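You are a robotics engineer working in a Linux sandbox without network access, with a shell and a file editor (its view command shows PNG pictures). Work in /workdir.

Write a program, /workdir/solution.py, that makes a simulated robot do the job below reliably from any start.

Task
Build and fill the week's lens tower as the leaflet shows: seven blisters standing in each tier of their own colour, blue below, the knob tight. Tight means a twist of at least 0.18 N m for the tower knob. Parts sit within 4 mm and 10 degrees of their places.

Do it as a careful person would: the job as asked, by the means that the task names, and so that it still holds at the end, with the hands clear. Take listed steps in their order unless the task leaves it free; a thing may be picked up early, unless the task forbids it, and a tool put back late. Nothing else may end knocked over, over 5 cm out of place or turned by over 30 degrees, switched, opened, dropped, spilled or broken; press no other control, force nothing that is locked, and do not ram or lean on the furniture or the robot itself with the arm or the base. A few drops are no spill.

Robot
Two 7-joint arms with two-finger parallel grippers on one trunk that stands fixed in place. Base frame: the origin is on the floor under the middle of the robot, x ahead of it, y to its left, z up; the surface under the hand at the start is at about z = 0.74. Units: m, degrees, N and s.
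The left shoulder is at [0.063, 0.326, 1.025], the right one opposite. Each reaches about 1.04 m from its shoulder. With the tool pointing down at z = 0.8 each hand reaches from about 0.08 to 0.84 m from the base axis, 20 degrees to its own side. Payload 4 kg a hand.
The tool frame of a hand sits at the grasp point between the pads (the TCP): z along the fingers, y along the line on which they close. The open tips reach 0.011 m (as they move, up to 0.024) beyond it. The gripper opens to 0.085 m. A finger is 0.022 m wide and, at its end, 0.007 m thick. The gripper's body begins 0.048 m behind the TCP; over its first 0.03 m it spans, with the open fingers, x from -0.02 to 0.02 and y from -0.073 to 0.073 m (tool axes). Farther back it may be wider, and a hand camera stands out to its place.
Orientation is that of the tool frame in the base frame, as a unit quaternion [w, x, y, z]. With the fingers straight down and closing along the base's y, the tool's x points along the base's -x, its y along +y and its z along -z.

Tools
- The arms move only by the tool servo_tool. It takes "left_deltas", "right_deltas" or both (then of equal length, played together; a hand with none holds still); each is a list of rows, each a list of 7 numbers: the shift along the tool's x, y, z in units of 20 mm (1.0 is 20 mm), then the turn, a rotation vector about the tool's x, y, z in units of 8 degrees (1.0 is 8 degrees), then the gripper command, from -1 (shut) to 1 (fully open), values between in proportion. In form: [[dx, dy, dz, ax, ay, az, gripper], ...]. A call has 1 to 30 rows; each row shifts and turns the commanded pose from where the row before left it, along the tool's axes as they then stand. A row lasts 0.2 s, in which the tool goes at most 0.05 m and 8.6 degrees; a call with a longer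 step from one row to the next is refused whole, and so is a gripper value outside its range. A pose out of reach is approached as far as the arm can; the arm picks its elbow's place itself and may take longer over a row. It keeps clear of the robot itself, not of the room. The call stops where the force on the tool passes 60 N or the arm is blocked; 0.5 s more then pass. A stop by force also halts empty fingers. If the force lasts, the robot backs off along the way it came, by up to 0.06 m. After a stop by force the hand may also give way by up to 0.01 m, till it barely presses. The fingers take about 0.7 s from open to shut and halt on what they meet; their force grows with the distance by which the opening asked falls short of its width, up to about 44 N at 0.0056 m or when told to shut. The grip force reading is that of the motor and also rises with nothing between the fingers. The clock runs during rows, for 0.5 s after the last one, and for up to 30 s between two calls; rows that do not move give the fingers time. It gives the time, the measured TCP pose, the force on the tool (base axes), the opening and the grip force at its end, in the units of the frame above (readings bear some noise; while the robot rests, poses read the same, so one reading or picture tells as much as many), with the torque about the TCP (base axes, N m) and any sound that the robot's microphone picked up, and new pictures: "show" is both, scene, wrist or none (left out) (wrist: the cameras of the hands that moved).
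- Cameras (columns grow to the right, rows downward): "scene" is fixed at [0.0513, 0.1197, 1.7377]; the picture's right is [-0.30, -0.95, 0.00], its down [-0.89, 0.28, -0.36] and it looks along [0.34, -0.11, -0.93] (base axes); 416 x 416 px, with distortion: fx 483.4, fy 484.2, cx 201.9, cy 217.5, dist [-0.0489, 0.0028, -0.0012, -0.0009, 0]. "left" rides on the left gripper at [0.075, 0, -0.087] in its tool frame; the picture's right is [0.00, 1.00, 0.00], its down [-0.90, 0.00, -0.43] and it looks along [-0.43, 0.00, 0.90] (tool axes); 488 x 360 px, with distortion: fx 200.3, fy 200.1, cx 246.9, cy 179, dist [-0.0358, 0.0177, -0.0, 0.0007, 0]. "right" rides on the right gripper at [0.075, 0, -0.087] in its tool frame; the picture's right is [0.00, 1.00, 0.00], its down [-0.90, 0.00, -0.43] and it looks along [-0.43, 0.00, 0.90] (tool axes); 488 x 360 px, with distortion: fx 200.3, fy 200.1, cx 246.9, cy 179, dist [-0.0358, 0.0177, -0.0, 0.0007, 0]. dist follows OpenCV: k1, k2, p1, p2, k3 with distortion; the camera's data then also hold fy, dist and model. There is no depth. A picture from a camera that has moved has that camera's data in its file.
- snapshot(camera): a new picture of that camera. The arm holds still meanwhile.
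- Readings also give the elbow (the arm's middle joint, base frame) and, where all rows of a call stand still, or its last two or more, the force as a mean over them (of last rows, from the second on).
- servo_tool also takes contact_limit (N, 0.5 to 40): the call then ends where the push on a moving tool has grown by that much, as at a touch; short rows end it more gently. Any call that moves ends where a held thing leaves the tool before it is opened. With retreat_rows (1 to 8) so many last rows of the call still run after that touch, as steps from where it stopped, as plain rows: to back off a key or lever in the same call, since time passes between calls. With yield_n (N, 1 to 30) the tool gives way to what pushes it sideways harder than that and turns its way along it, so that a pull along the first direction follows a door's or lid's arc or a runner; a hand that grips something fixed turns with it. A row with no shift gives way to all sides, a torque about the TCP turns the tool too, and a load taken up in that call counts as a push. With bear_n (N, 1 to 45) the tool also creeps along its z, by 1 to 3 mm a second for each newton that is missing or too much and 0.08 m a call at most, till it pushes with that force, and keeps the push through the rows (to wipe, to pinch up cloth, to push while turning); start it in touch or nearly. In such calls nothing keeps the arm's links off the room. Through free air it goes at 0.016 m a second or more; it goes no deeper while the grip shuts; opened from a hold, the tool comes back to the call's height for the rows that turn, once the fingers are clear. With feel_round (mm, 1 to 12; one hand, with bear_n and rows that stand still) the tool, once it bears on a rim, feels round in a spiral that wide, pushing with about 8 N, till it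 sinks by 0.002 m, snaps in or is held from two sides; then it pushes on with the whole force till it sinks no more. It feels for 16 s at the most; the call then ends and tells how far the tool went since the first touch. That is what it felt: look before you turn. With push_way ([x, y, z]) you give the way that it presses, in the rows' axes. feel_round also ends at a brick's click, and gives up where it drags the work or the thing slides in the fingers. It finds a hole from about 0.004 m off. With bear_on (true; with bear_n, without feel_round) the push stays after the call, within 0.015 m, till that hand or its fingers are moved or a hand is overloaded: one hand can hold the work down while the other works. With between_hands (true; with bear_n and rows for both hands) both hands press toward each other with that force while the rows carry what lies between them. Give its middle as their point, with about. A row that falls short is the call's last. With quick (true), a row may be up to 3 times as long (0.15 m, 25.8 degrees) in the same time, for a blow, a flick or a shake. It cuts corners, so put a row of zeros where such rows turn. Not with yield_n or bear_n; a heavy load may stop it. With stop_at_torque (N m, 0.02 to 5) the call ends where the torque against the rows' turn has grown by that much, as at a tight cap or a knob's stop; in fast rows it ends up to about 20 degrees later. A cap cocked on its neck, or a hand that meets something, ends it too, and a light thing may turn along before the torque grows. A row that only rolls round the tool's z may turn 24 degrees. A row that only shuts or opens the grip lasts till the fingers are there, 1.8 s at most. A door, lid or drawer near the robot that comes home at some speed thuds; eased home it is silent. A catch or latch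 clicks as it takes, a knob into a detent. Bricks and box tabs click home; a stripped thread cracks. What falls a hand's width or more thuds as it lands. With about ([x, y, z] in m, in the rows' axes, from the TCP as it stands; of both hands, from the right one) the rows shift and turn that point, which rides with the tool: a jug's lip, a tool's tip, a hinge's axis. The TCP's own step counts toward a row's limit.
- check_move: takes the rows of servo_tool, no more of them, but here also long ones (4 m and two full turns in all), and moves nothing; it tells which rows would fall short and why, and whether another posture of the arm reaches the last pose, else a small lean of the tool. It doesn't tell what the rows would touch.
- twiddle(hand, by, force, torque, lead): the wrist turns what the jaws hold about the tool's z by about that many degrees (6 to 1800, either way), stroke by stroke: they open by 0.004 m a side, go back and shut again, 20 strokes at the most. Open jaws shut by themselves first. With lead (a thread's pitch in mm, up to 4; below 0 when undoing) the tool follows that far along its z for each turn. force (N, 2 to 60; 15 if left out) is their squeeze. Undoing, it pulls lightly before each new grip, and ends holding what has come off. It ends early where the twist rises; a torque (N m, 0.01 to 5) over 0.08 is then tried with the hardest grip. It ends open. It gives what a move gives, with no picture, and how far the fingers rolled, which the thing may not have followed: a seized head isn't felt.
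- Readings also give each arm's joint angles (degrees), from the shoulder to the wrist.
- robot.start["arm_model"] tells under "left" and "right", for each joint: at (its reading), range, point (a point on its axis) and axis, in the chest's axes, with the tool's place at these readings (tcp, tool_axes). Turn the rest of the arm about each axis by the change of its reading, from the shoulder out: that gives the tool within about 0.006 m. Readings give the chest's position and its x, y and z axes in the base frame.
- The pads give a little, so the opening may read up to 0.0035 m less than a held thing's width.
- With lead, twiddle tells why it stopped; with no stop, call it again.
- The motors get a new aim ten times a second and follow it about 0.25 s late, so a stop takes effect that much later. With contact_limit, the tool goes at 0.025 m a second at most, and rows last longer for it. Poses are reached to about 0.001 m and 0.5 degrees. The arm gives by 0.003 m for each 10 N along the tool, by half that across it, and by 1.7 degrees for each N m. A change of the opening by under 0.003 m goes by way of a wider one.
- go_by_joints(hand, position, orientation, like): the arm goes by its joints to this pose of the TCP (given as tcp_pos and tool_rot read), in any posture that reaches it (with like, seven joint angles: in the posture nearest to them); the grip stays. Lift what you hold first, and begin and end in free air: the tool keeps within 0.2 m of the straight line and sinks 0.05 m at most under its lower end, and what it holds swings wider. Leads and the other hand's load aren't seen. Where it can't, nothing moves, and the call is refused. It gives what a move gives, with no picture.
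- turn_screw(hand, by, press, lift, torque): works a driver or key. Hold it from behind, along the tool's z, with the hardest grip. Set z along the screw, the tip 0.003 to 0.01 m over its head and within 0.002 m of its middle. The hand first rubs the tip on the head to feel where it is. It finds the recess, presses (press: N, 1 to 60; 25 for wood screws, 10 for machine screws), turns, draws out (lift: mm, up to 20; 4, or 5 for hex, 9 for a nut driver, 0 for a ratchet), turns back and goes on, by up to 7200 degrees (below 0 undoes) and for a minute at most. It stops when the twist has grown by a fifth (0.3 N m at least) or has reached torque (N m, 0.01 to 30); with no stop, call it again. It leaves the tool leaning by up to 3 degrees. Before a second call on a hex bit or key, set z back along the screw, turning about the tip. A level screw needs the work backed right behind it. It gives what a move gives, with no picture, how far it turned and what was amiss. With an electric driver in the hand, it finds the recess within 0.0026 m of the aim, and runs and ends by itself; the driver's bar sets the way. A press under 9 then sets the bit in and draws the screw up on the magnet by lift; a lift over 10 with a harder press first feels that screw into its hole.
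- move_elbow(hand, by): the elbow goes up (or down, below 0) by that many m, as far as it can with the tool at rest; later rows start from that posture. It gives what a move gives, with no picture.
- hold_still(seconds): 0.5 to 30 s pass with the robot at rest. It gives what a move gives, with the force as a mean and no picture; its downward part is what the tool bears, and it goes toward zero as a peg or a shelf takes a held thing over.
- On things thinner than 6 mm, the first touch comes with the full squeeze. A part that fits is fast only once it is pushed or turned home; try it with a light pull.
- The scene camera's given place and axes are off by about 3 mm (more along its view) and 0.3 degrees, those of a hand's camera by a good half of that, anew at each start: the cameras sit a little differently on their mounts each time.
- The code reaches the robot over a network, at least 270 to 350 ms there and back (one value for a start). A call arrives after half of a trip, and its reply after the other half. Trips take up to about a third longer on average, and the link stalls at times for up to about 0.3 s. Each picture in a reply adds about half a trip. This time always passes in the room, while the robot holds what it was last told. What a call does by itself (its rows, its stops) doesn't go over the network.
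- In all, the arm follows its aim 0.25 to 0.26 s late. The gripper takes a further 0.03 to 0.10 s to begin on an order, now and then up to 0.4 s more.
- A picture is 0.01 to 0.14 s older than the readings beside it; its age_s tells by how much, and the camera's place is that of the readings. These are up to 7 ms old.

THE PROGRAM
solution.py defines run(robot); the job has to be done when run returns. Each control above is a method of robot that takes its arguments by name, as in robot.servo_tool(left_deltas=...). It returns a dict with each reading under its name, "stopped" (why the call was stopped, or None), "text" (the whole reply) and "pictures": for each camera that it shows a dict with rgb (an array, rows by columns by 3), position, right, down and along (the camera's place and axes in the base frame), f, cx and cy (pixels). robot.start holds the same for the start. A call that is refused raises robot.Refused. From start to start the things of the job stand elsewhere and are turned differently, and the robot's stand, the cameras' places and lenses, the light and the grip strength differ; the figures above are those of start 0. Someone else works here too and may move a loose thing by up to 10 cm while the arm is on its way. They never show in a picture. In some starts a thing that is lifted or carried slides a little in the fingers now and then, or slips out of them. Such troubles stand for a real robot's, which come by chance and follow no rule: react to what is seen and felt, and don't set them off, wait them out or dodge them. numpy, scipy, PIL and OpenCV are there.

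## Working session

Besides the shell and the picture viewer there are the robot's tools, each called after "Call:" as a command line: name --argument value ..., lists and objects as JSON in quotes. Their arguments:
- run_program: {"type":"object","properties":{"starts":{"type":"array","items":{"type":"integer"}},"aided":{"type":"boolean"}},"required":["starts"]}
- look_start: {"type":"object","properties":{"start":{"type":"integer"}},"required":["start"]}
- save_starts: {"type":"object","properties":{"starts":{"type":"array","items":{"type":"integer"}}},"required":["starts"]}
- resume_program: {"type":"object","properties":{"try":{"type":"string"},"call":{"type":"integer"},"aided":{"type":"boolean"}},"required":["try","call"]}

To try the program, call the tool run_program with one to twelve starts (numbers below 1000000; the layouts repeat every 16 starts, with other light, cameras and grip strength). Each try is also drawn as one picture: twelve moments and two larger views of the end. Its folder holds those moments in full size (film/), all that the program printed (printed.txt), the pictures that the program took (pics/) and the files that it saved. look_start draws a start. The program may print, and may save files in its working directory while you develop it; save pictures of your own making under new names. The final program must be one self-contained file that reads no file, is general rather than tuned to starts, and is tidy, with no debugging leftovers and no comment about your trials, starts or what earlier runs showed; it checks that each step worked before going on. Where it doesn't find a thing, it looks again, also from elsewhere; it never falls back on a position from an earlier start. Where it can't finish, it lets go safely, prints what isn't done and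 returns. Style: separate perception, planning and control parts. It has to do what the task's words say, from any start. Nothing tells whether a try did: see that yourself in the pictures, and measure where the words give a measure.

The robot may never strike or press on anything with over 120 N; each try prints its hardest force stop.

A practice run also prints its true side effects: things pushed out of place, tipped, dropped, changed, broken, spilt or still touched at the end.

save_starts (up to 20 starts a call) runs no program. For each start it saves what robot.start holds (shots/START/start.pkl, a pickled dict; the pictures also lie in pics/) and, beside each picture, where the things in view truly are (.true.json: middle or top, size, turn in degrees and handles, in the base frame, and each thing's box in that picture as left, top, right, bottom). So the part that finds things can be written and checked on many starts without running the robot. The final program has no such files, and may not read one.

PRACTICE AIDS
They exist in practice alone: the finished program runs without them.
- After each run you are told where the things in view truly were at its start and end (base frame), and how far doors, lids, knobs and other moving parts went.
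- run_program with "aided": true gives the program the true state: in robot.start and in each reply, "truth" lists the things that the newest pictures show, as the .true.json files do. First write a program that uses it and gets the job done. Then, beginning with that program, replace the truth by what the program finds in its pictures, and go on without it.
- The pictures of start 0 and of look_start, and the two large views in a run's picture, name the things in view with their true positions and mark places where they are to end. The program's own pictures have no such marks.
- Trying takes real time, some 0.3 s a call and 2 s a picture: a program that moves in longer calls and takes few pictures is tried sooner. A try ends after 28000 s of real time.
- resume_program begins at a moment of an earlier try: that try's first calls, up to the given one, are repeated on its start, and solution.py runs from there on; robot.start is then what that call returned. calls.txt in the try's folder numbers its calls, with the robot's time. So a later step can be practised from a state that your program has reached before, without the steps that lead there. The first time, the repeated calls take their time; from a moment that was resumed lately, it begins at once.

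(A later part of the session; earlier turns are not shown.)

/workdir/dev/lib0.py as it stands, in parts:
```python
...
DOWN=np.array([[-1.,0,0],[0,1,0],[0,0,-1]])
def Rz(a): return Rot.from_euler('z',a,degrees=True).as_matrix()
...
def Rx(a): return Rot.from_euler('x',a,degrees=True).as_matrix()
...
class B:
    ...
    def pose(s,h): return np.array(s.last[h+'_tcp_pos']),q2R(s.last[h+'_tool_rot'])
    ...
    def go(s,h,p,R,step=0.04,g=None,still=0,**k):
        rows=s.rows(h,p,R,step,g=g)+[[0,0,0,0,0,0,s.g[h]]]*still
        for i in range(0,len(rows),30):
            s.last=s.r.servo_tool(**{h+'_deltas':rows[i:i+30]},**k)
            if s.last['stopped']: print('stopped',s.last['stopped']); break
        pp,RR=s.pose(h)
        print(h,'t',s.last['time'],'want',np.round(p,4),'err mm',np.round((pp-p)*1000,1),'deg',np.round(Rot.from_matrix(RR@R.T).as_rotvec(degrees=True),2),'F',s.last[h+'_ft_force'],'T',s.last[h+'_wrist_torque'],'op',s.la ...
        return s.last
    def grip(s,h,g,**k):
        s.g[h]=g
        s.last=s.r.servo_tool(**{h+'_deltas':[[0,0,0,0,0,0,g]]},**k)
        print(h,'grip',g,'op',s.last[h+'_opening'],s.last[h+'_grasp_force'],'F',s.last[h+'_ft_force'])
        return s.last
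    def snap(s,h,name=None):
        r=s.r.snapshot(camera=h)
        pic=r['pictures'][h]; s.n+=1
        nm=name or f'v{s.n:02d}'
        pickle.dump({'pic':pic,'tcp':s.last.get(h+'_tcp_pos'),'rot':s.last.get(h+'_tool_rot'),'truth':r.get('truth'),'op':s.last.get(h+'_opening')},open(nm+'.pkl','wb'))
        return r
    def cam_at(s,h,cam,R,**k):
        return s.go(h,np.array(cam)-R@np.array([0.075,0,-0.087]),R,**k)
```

View /workdir/tmp/a.png

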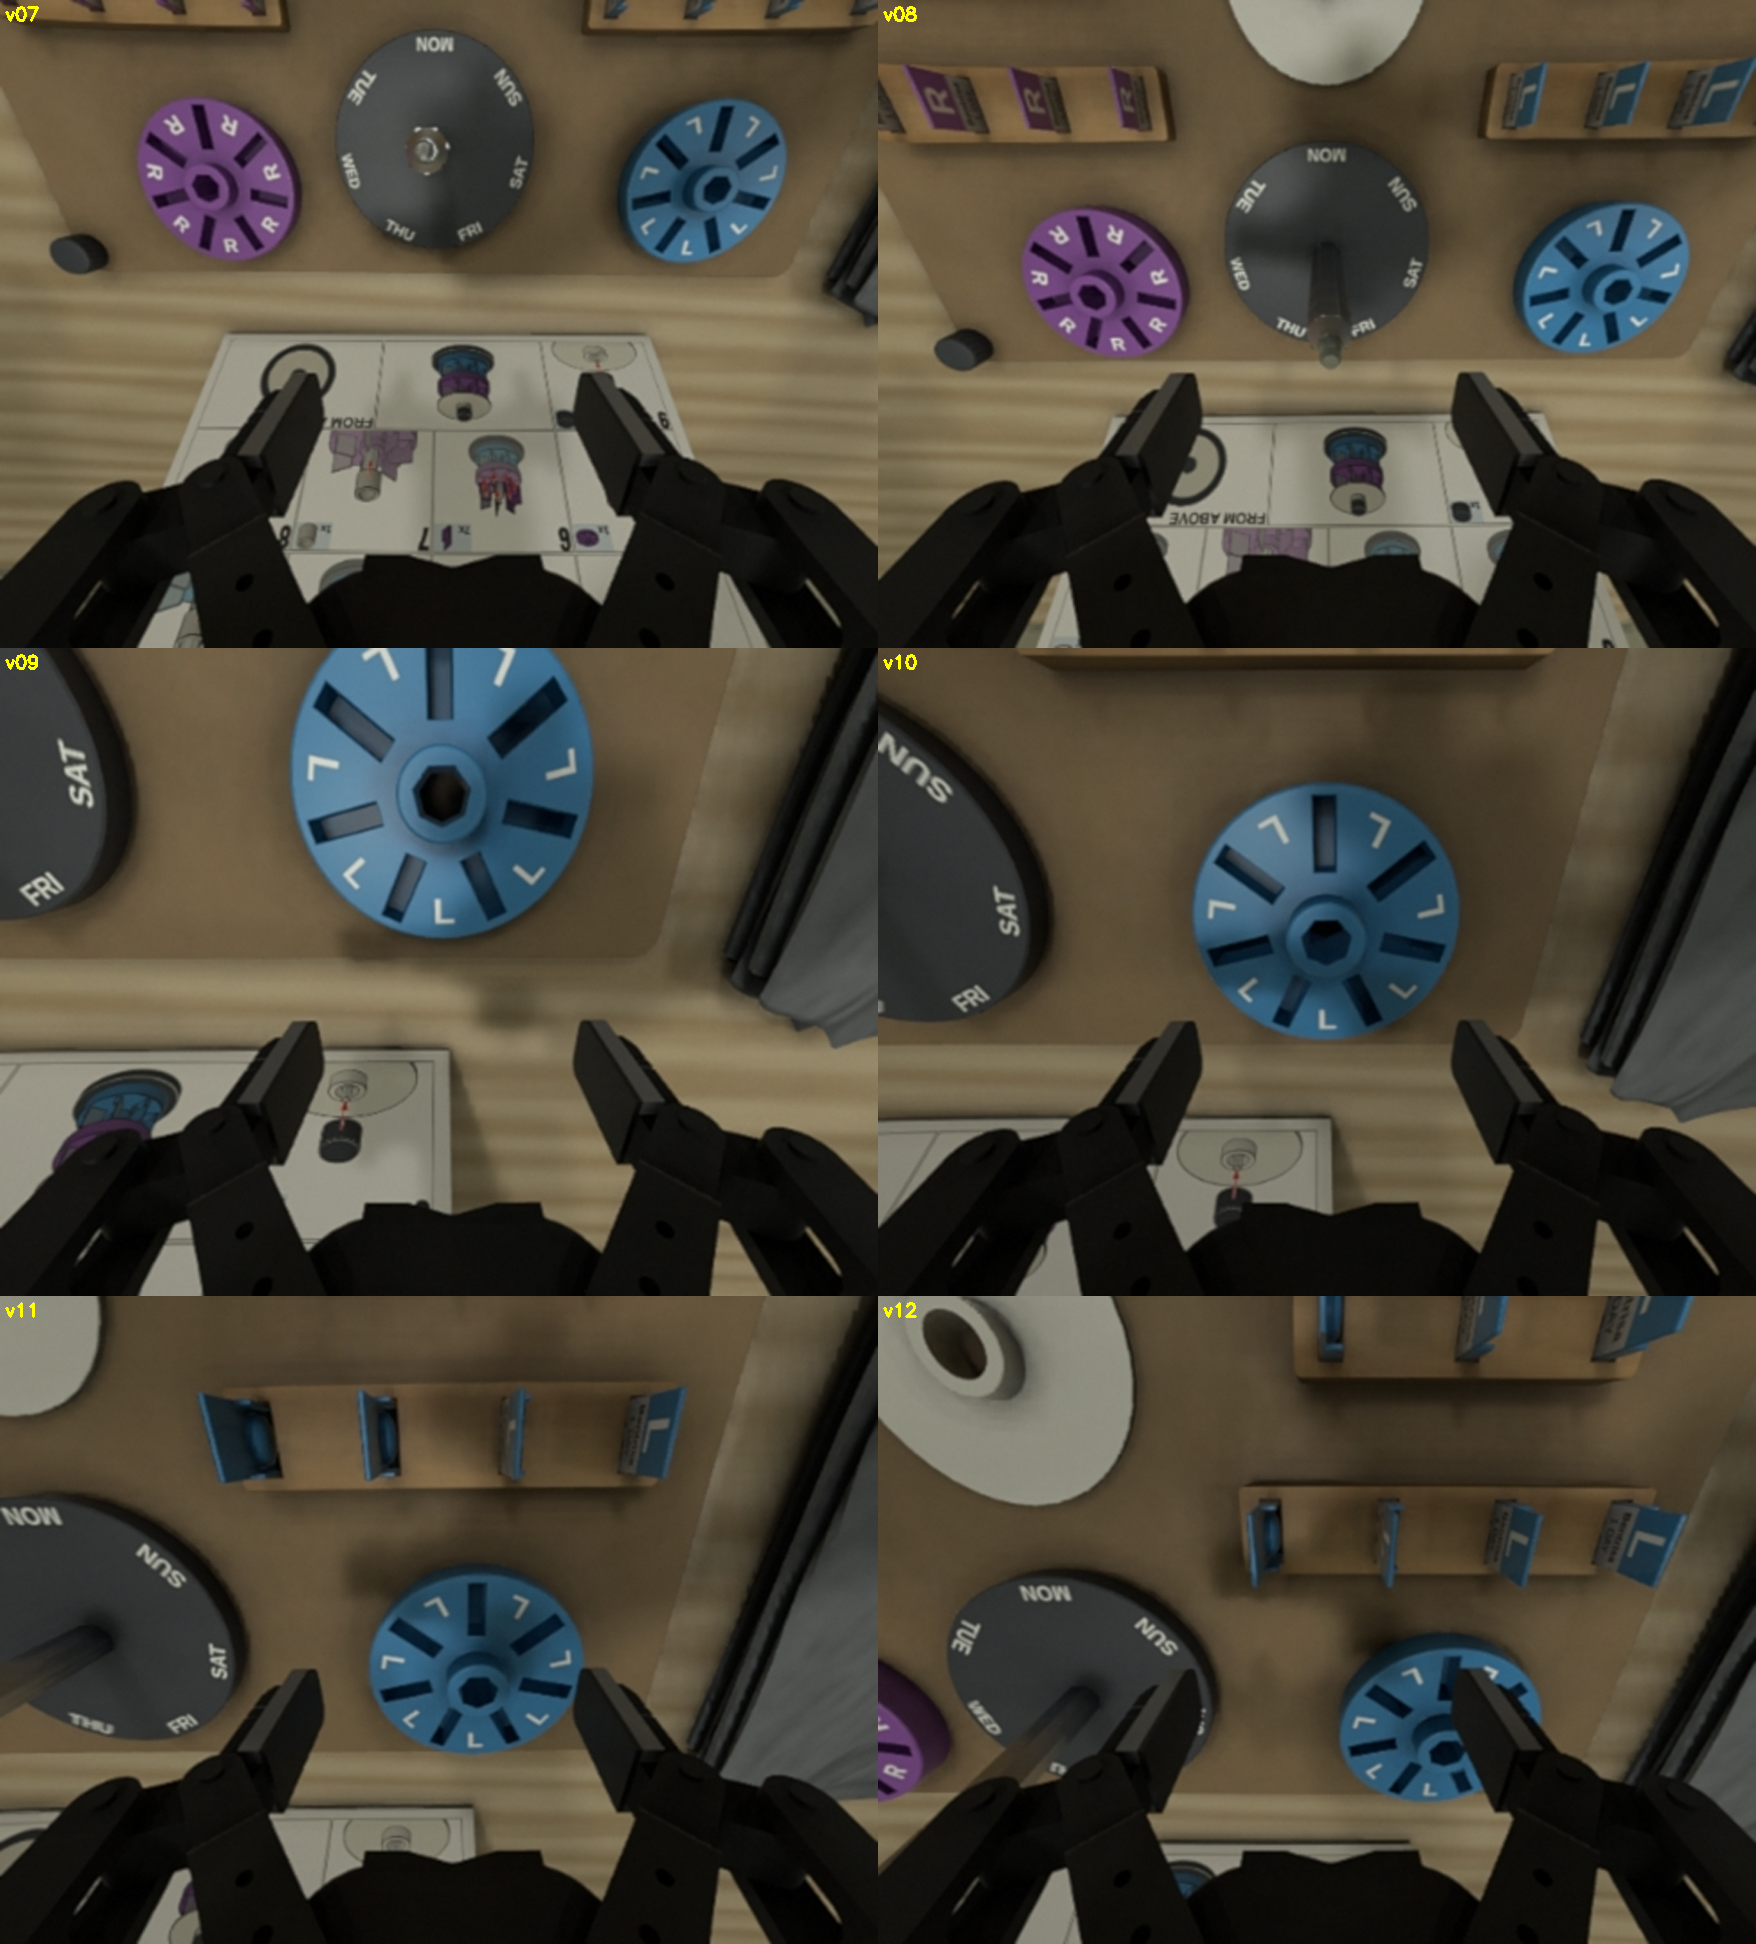

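View /workdir/tmp/b.png

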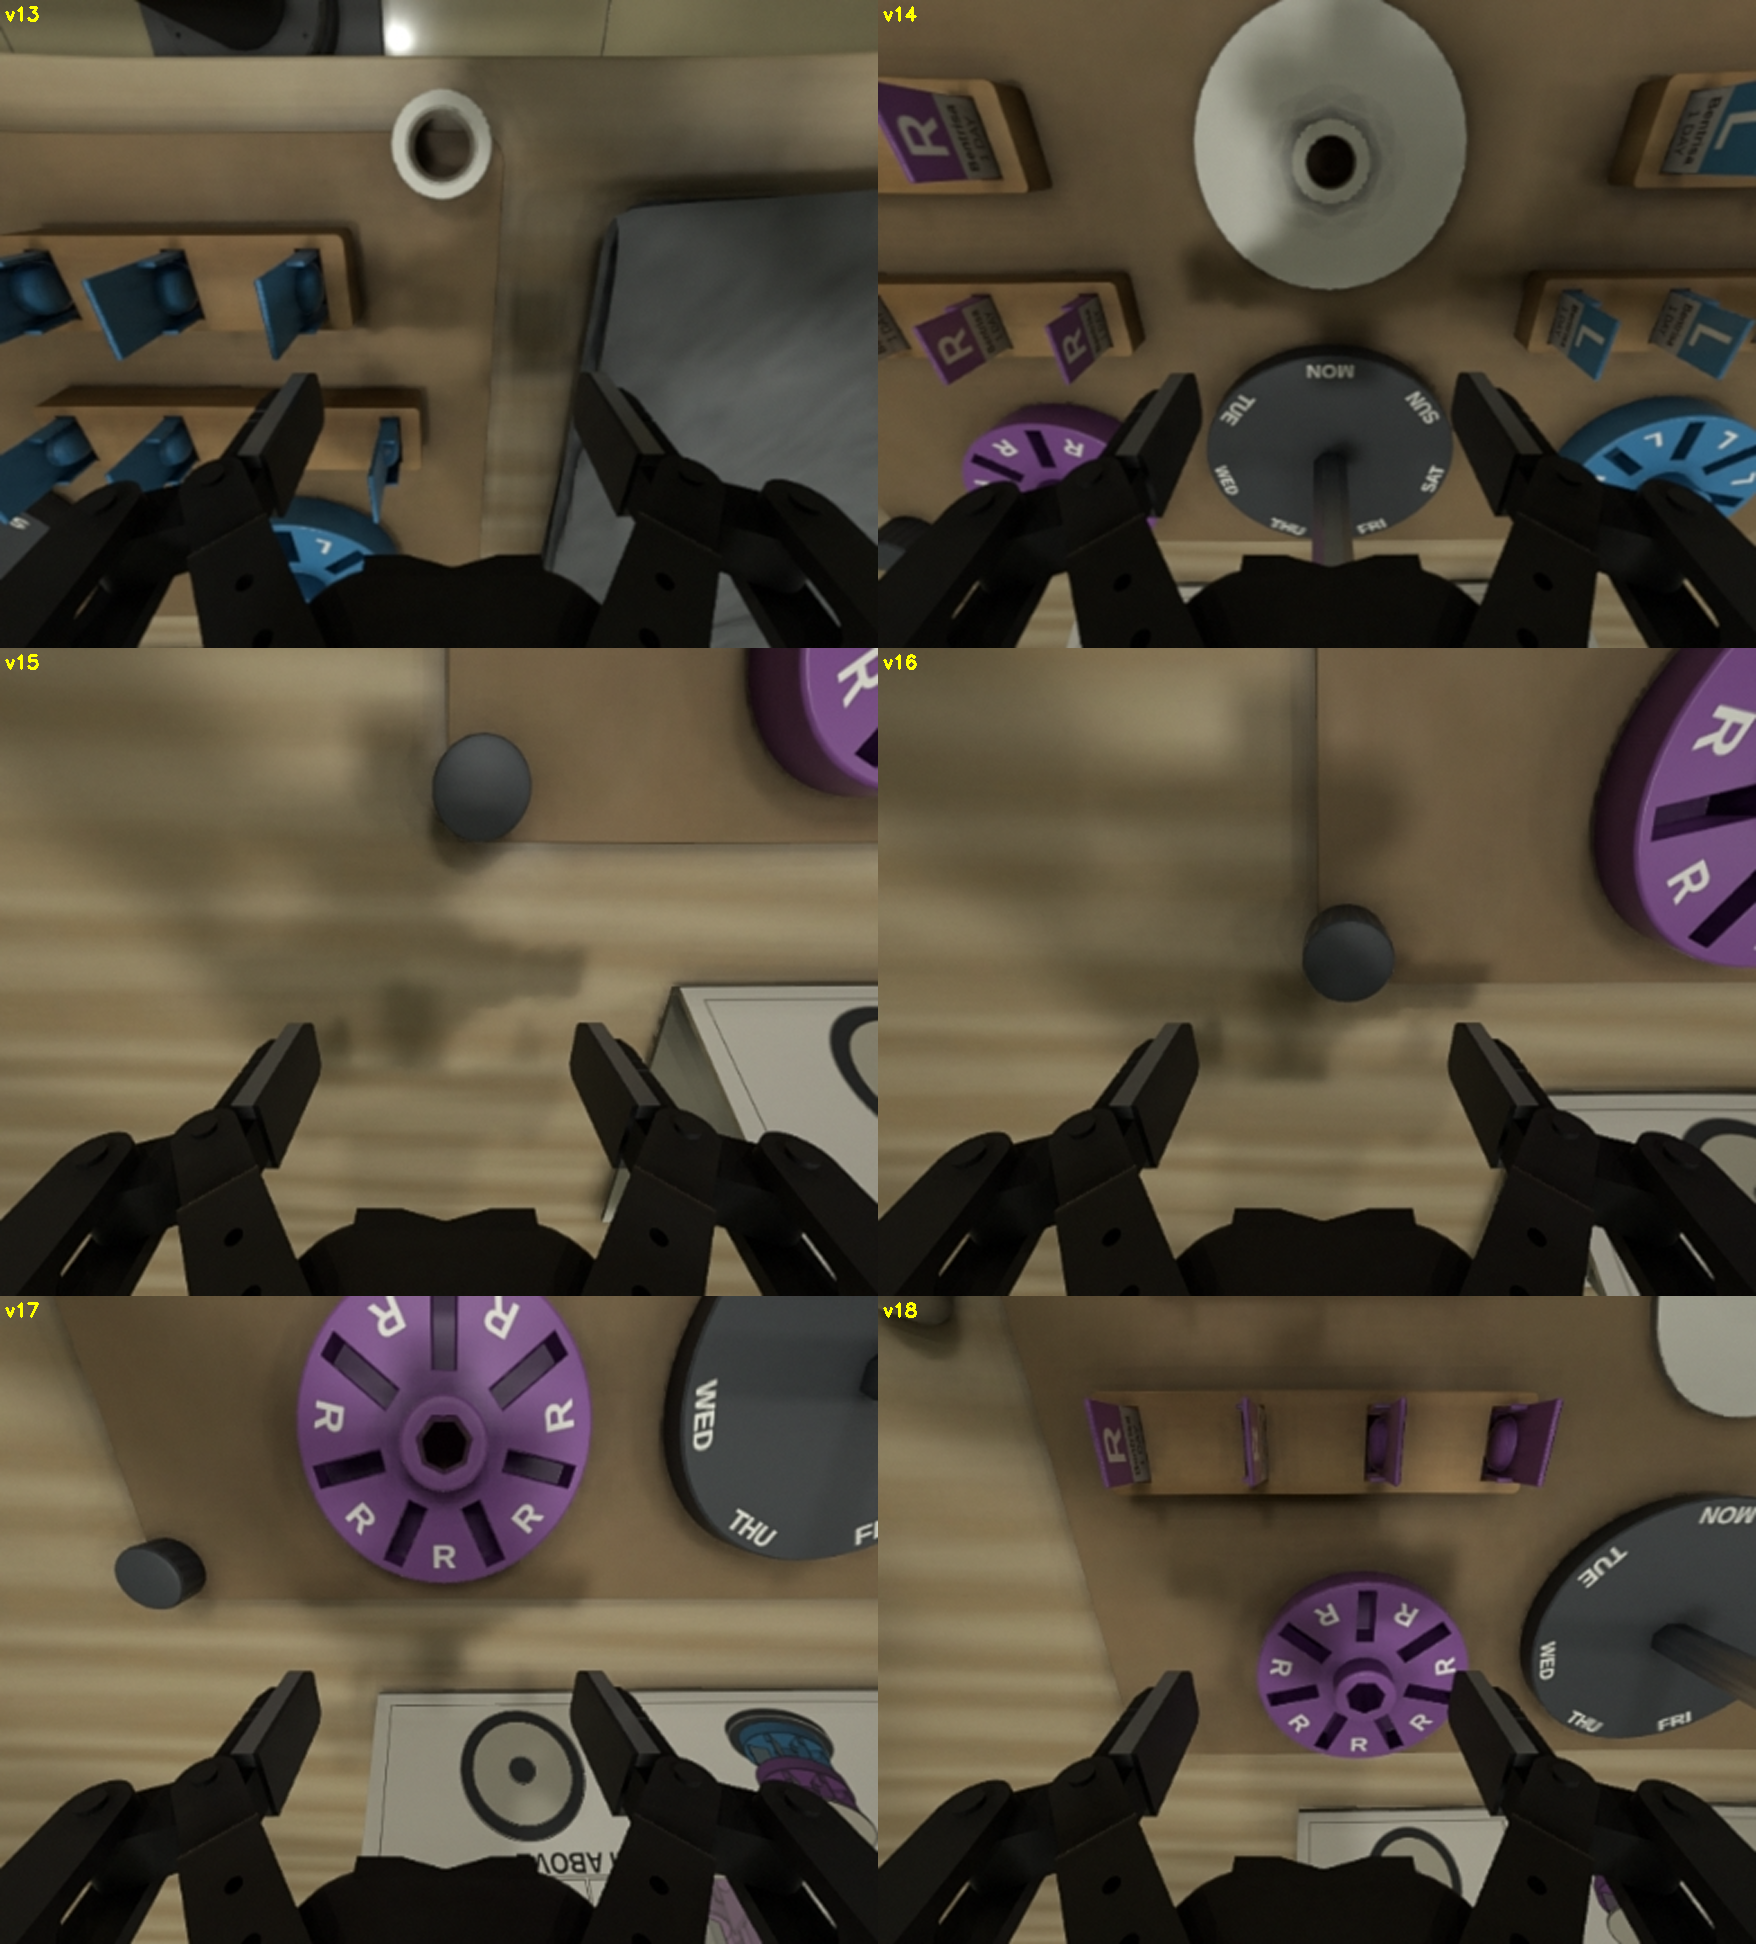

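```bash
cd /workdir; cat runs/003_start0/calls.txt | head -12 | cut -c1-250; cat > dev/vis.py <<'E'
import numpy as np, cv2, pickle
from scipy.spatial.transform import Rotation as Rot
def q2R(q): return Rot.from_quat([q[1],q[2],q[3],q[0]]).as_matrix()
def load(f): return pickle.load(open(f,'rb'))
def camR(p): return np.array([p['right'],p['down'],p['along']],float).T
def proj(p,X):
    X=np.asarray(X,float); c=(X-p['position'])@camR(p)
    x=c[...,0]/c[...,2]; y=c[...,1]/c[...,2]; k1,k2,p1,p2,k3=p['dist']; r2=x*x+y*y
    g=1+k1*r2+k2*r2*r2+k3*r2**3
    xd=x*g+2*p1*x*y+p2*(r2+2*x*x); yd=y*g+p1*(r2+2*y*y)+2*p2*x*y
    return np.stack([p['f']*xd+p['cx'],p['fy']*yd+p['cy']],-1)
def ray(p,uv):
    K=np.array([[p['f'],0,p['cx']],[0,p['fy'],p['cy']],[0,0,1]])
    n=cv2.undistortPoints(np.array(uv,float).reshape(-1,1,2),K,np.array(p['dist'],float)).reshape(-1,2)
    return np.c_[n,np.ones(len(n))]@camR(p).T
def ortho(p,c,half,res=0.0002,e1=(0,1,0),e2=(1,0,0)):
    n=int(half/res); a=np.arange(-n,n+1)*res
    A,Bq=np.meshgrid(a,a)
    X=np.array(c)+A[...,None]*np.array(e1)+Bq[...,None]*np.array(e2)
    uv=proj(p,X).astype(np.float32)
    return cv2.remap(p['rgb'][:,:,::-1].copy(),uv[...,0],uv[...,1],cv2.INTER_CUBIC)
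def grid(im,res,step=0.01):
    im=im.copy(); n=im.shape[0]//2; k=int(n*res/step)
    ov=im.copy()
    for i in range(-k,k+1):
        x=int(round(n+i*step/res)); col=(0,0,255) if i==0 else (0,255,255)
        cv2.line(ov,(x,0),(x,2*n),col,1); cv2.line(ov,(0,x),(2*n,x),col,1)
    return cv2.addWeighted(im,0.7,ov,0.3,0)
def bright(im,g=1.6): return np.clip(im*g,0,255).astype(np.uint8)
E
cat > tmp/t1.py <<'E'
import sys; sys.path.insert(0,'dev')
from vis import *
for i in range(1,19):
    d=load(f'runs/003_start0/v{i:02d}.pkl'); p=d['pic']; R=q2R(d['rot'])
    print(i,np.round(R.T@(p['position']-d['tcp'])*1000,1),np.round(Rot.from_matrix(R.T@camR(p)).as_euler('xyz',degrees=True),2),p['age_s'],p['position'])
print(d['truth'][:2])
ims=[]
for i,c in [(9,(0.494,0.257,0.772)),(10,(0.494,0.257,0.772)),(11,(0.494,0.257,0.772)),(17,(0.496,-0.118,0.772))]:
    p=load(f'runs/003_start0/v{i:02d}.pkl')['pic']
    ims.append(grid(bright(ortho(p,c,0.07,0.0002)),0.0002))
cv2.imwrite('tmp/a.png',np.vstack([np.hstack(ims[:2]),np.hstack(ims[2:])]))
E
python3 tmp/t1.py
```

```text
1 1.5 s servo_tool
2 3.6 s servo_tool
3 6.0 s servo_tool
4 6.4 s snapshot
5 8.7 s servo_tool
6 9.1 s snapshot
7 10.4 s servo_tool
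8 10.9 s snapshot
9 13.5 s servo_tool
10 13.9 s snapshot
11 15.6 s servo_tool
12 15.9 s snapshot
1 [ 75.1  -0.1 -87.7] [-2.537e+01 -6.000e-02  9.005e+01] 0.043 [0.6256 0.1461 1.0299]
2 [ 75.3  -0.9 -88. ] [-2.537e+01 -8.000e-02  8.994e+01] 0.036 [0.6246 0.0539 1.0317]
3 [ 75.2  -0.9 -88. ] [-2.537e+01 -8.000e-02  8.993e+01] 0.033 [0.6246 0.0539 1.0318]
4 [ 75.1  -0.5 -88.2] [-2.542e+01 -9.000e-02  9.004e+01] 0.045 [0.5763 0.147  0.9539]
5 [ 75.2  -0.9 -87.7] [-2.547e+01 -3.000e-02  9.006e+01] 0.037 [0.5668 0.1481 0.9389]
6 [ 75.4  -1.  -88.1] [-2.549e+01 -4.000e-02  9.008e+01] 0.038 [0.5666 0.0463 0.936 ]
7 [ 75.8  -0.8 -87.7] [-25.52  -0.1   89.97] 0.04 [0.4693 0.059  1.0597]
8 [ 74.8  -0.8 -88.3] [-25.19  -0.16  90.03] 0.035 [0.4005 0.0482 1.0196]
9 [ 75.5  -0.9 -87.8] [-2.542e+01 -4.000e-02  9.004e+01] 0.035 [0.4937 0.258  0.9235]
10 [ 75.3  -1.  -87.8] [-2.540e+01 -4.000e-02  9.003e+01] 0.027 [0.4397 0.2557 0.9198]
11 [ 75.2  -1.3 -87.9] [-2.523e+01 -8.000e-02  9.005e+01] 0.043 [0.3771 0.2413 0.9325]
12 [ 75.7  -0.8 -87.5] [-2.546e+01 -6.000e-02  9.003e+01] 0.037 [0.3386 0.1886 0.9292]
13 [ 75.3  -1.6 -87.9] [-25.27   0.25  89.96] 0.037 [0.2468 0.3473 0.8983]
14 [ 75.1  -0.8 -87.7] [-2.544e+01 -6.000e-02  8.995e+01] 0.043 [0.3005 0.0463 0.9232]
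15 [ 75.1  -0.5 -86.3] [-2.538e+01 -7.000e-02  9.000e+01] 0.047 [ 0.5546 -0.2704  0.8949]
16 [ 74.5   0.3 -86.4] [-2.527e+01  6.000e-02  9.001e+01] 0.03 [ 0.5006 -0.2676  0.8799]
17 [ 75.3  -0.1 -86.3] [-25.48   0.27  89.99] 0.021 [ 0.4959 -0.1174  0.9273]
18 [ 74.3   0.  -86.3] [-2.507e+01 -4.000e-02  9.010e+01] 0.028 [ 0.3766 -0.1418  0.9339]
[{'name': 'tower foot', 'centre': [0.471, 0.05, 0.829], 'size': [0.148, 0.148, 0.162], 'yaw': -90.0, 'tilt': 0, 'foot_top_z': [0.748, 0.91]}, {'name': 'blue tier', 'centre': [0.494, 0.257, 0.765], 'size': [0.118, 0.118, 0.034], 'yaw': -38.0, 'tilt': 0, 'foot_top_z': [0.748, 0.782]}]
```

View /workdir/tmp/a.png

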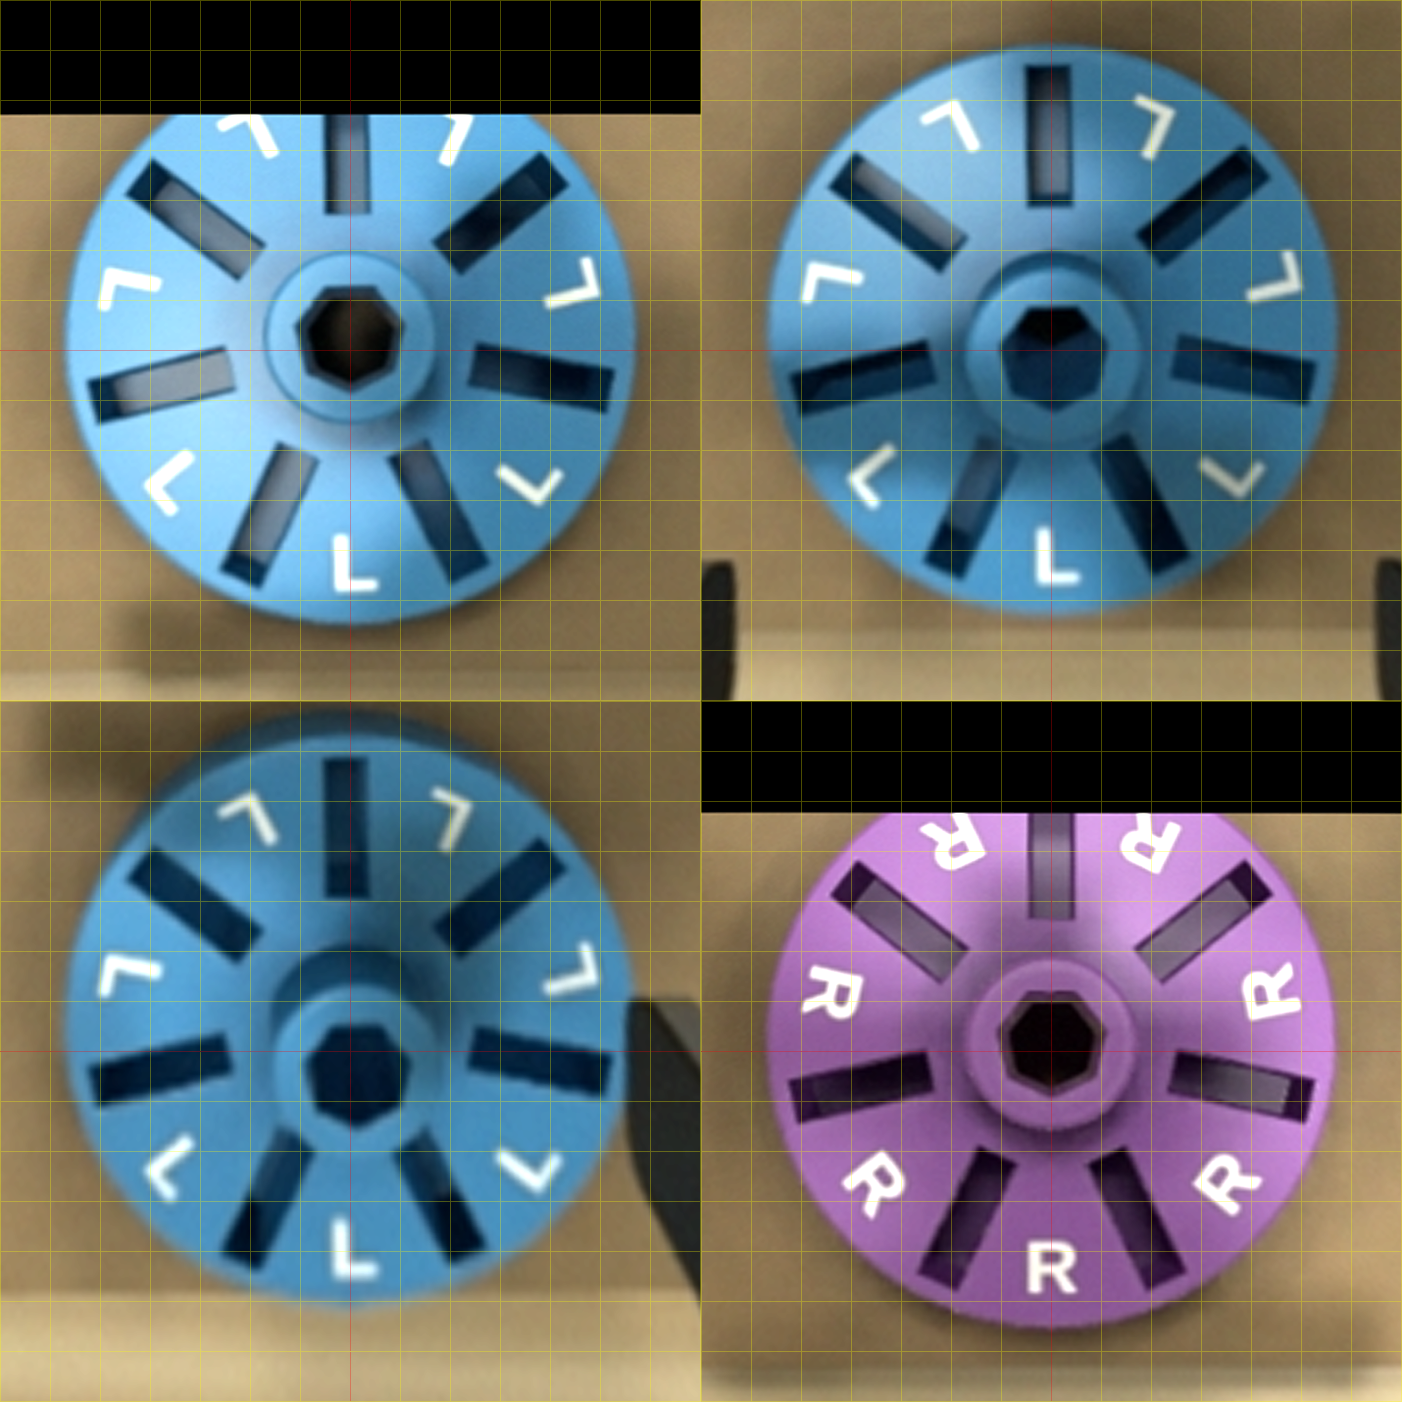

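```bash
cd /workdir; cat > dev/e2.py <<'E'
import time
def run(robot):
    b=B(robot)
    b.go('right',[0.42,-0.25,1.05],DOWN)
    r=robot.go_by_joints(hand='left',position=[0.45,0.25,1.05],orientation=[0,0,1,0],like=[-10,25,-30,90,15,75,160]); b.last=r
    print(r['text'])
    # settling
    for tgt in ([0.40,0.20,0.95],[0.50,0.10,1.0]):
        b.go('left',tgt,DOWN)
        for i in range(3):
            b.last=robot.hold_still(seconds=0.5); print('  hold',b.last['time'],b.last['left_tcp_pos'],b.last['left_tool_rot'],b.last['left_ft_force'])
        for i in range(3):
            b.last=robot.servo_tool(left_deltas=[[0,0,0,0,0,0,1]]); print('  zero',b.last['time'],b.last['left_tcp_pos'],b.last['left_tool_rot'],b.last['left_ft_force'])
        for i in range(3): b.go('left',tgt,DOWN,still=2)
        for i in range(6):
            b.last=robot.servo_tool(left_deltas=[[0,0.015*(1 if i<3 else -1),0,0,0,0,1]]); print('  0.3mm',b.last['time'],b.last['left_tcp_pos'],b.last['left_tool_rot'])
        r=b.snap('left'); print(r.keys()); p=r['pictures']['left']; print(q2R(b.last['left_tool_rot']).T@(p['position']-b.last['left_tcp_pos']))
    # chain: is the commanded pose kept when a call follows at once
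    p0=b.pose('left')[0]
    for i in range(3):
        b.last=robot.servo_tool(left_deltas=[[0,2,0,0,0,0,1]]); print('  40mm',b.last['time'],np.array(b.last['left_tcp_pos'])-p0)
    b.last=robot.hold_still(seconds=2); print('  hold',np.array(b.last['left_tcp_pos'])-p0)
    # fingers seen from the side by the right camera
    b.go('left',[0.40,0.10,1.0],Rz(90)@DOWN,still=3); b.go('left',[0.40,0.10,1.0],Rz(90)@DOWN,still=3)
    Rr=Rx(64.5)@Rz(90)@DOWN
    b.cam_at('right',[0.40,-0.06,1.03],Rr,still=3); b.cam_at('right',[0.40,-0.06,1.03],Rr,still=3)
    for g in (1,0,-0.3,-0.6,-1):
        b.grip('left',g); print(b.last['left_tcp_pos']); b.snap('right'); b.snap('left')
    b.grip('left',-0.45)
    b.go('left',[0.376,0.165,1.0],DOWN,still=2)
    b.go('left',[0.376,0.1622,0.85],DOWN,still=2)
    b.go('left',[0.376,0.1622,0.85],DOWN,still=2); b.snap('left')
    b.go('left',[0.376,0.1622,0.806],DOWN,step=0.01,still=2); b.snap('left')
    b.grip('left',-1); print(b.snap('left')['truth'])
    b.go('left',[0.376,0.1622,0.86],DOWN,step=0.01,still=2); print(b.snap('left')['truth'])
    b.go('left',[0.40,0.10,1.02],DOWN,still=2)
    for yaw in (0,90,180):
        b.go('left',[0.40,0.08,1.02],Rz(-yaw if False else yaw*0.99)@DOWN,still=3); b.snap('left'); print([t for t in b.snap('right')['truth'] if t['centre'][2]>0.9])
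E
cat dev/lib0.py dev/e2.py > solution.py
```

```text
(no output)
```

Call:
run_program --starts '[0]' --aided true

```text
start 0: the program ran to its end; ended at 112 s after 80 calls; force stops 0; side effects: week blue0 is still touched; picture: runs/004_start0/film.png
truly, at the start (base frame, m): tower foot middle [0.471, 0.05, 0.829], turned -90.0 degrees; blue tier middle [0.494, 0.257, 0.765], turned -38.0 degrees; spacer ring middle [0.247, 0.346, 0.761], turned 165.0 degrees; blue lens blister middle [0.376, 0.165, 0.775], turned 0.0 degrees; blue lens blister middle [0.376, 0.217, 0.775], turned 0.0 degrees; blue lens blister middle [0.376, 0.269, 0.775], turned 0.0 degrees; blue lens blister middle [0.376, 0.321, 0.775], turned 0.0 degrees; blue lens blister middle [0.296, 0.191, 0.775], turned 0.0 degrees; blue lens blister middle [0.296, 0.243, 0.775], turned 0.0 degrees; blue lens blister middle [0.296, 0.295, 0.775], turned 0.0 degrees; purple tier middle [0.496, -0.118, 0.765], turned -90.0 degrees; spacer ring middle [0.314, -0.308, 0.753], turned -132.0 degrees; purple lens blister middle [0.376, -0.065, 0.775], turned -180.0 degrees; purple lens blister middle [0.376, -0.117, 0.775], turned -180.0 degrees; purple lens blister middle [0.376, -0.169, 0.775], turned -180.0 degrees; purple lens blister middle [0.376, -0.221, 0.775], turned -180.0 degrees
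truly, at the end (base frame, m): tower foot middle [0.471, 0.05, 0.829], turned -90.0 degrees; blue tier middle [0.494, 0.257, 0.765], turned -38.0 degrees; spacer ring middle [0.247, 0.346, 0.761], turned 165.0 degrees; blue lens blister middle [0.383, 0.083, 0.999], turned 113.0 degrees; blue lens blister middle [0.376, 0.217, 0.775], turned 0.0 degrees; blue lens blister middle [0.376, 0.269, 0.775], turned 0.0 degrees; blue lens blister middle [0.376, 0.321, 0.775], turned 0.0 degrees; blue lens blister middle [0.296, 0.191, 0.775], turned 0.0 degrees; blue lens blister middle [0.296, 0.243, 0.775], turned 0.0 degrees; blue lens blister middle [0.296, 0.295, 0.775], turned 0.0 degrees; purple tier middle [0.496, -0.118, 0.765], turned -90.0 degrees; spacer ring middle [0.314, -0.308, 0.753], turned -132.0 degrees; purple lens blister middle [0.376, -0.065, 0.775], turned -180.0 degrees; purple lens blister middle [0.376, -0.117, 0.775], turned -180.0 degrees; purple lens blister middle [0.376, -0.169, 0.775], turned -180.0 degrees; purple lens blister middle [0.376, -0.221, 0.775], turned -180.0 degrees
ter', 'centre': [0.296, 0.243, 0.775], 'size': [0.028, 0.008, 0.046], 'yaw': 0.0, 'tilt': 0, 'foot_top_z': [0.752, 0.798]}, {'name': 'blue lens blister', 'centre': [0.296, 0.295, 0.775], 'size': [0.028, 0.008, 0.046], 'yaw': 0.0, 'tilt': 0, 'foot_top_z': [0.752, 0.798]}, {'name': 'purple tier', 'centre': [0.496, -0.118, 0.765], 'size': [0.118, 0.118, 0.034], 'yaw': -90.0, 'tilt': 0, 'foot_top_z': [0.748, 0.782]}, {'name': 'spacer ring', 'centre': [0.314, -0.308, 0.753], 'size': [0.031, 0.029, 0.026], 'yaw': -132.0, 'tilt': 0, 'foot_top_z': [0.74, 0.766]}, {'name': 'purple lens blister', 'centre': [0.376, -0.065, 0.775], 'size': [0.028, 0.008, 0.046], 'yaw': -180.0,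 'tilt': 0, 'foot_top_z': [0.752, 0.798]}, {'name': 'purple lens blister', 'centre': [0.376, -0.117, 0.775], 'size': [0.028, 0.008, 0.046], 'yaw': -180.0, 'tilt': 0, 'foot_top_z': [0.752, 0.798]}, {'name': 'purple lens blister', 'centre': [0.376, -0.169, 0.775], 'size': [0.028, 0.008, 0.046], 'yaw': -180.0, 'tilt': 0, 'foot_top_z': [0.752, 0.798]}, {'name': 'purple lens blister', 'centre': [0.376, -0.221, 0.775], 'size': [0.028, 0.008, 0.046], 'yaw': -180.0, 'tilt': 0, 'foot_top_z': [0.752, 0.798]}]
left t 100.1 want [0.4  0.1  1.02] err mm [ 2.1 -1.   0.5] deg [ 0.    0.   -0.11] F [0.0, 0.3, -0.5] T [0.04, 0.02, 0.03] op 0.0024 38.0 J [8.6, 19.2, -34.5, 91.8, 11.3, 72.5, 135.0]
left t 101.8 want [0.4  0.08 1.02] err mm [-1.1 -0.3  0.1] deg [ 0.    0.   -0.11] F [0.4, -0.2, 1.5] T [0.0, -0.01, 0.03] op 0.0024 38.0 J [11.5, 20.5, -34.8, 90.2, 12.1, 73.1, 132.0]
[{'name': 'blue lens blister', 'centre': [0.398, 0.082, 0.989], 'size': [0.028, 0.008, 0.046], 'yaw': 0.0, 'tilt': 0, 'foot_top_z': [0.966, 1.012]}]
left t 106.9 want [0.4  0.08 1.02] err mm [-7.1  0.5  1.5] deg [-0.99 -2.42 -2.59] F [-14.6, 2.6, 4.2] T [-0.65, -1.49, -1.36] op 0.0024 38.2 J [23.2, 15.5, -18.0, 93.9, 5.9, 68.9, 51.0]
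[{'name': 'blue lens blister', 'centre': [0.391, 0.08, 0.991], 'size': [0.028, 0.008, 0.046], 'yaw': 86.0, 'tilt': 3, 'foot_top_z': [0.967, 1.014]}]
stopped stopped in row 9 (left hand): the arm was blocked (hand on the other arm); the commanded pose is now the measured one
left t 110.8 want [0.4  0.08 1.02] err mm [-19.8   4.3   9.3] deg [  6.92  -7.14 -65.04] F [2.5, 2.1, 0.7] T [-0.27, 0.09, 0.08] op 0.0024 38.3 J [32.7, 10.9, -12.6, 98.6, 11.2, 65.8, 17.8]
[{'name': 'blue lens blister', 'centre': [0.383, 0.083, 0.999], 'size': [0.028, 0.008, 0.046], 'yaw': 113.0, 'tilt': 10, 'foot_top_z': [0.975, 1.022]}]
```

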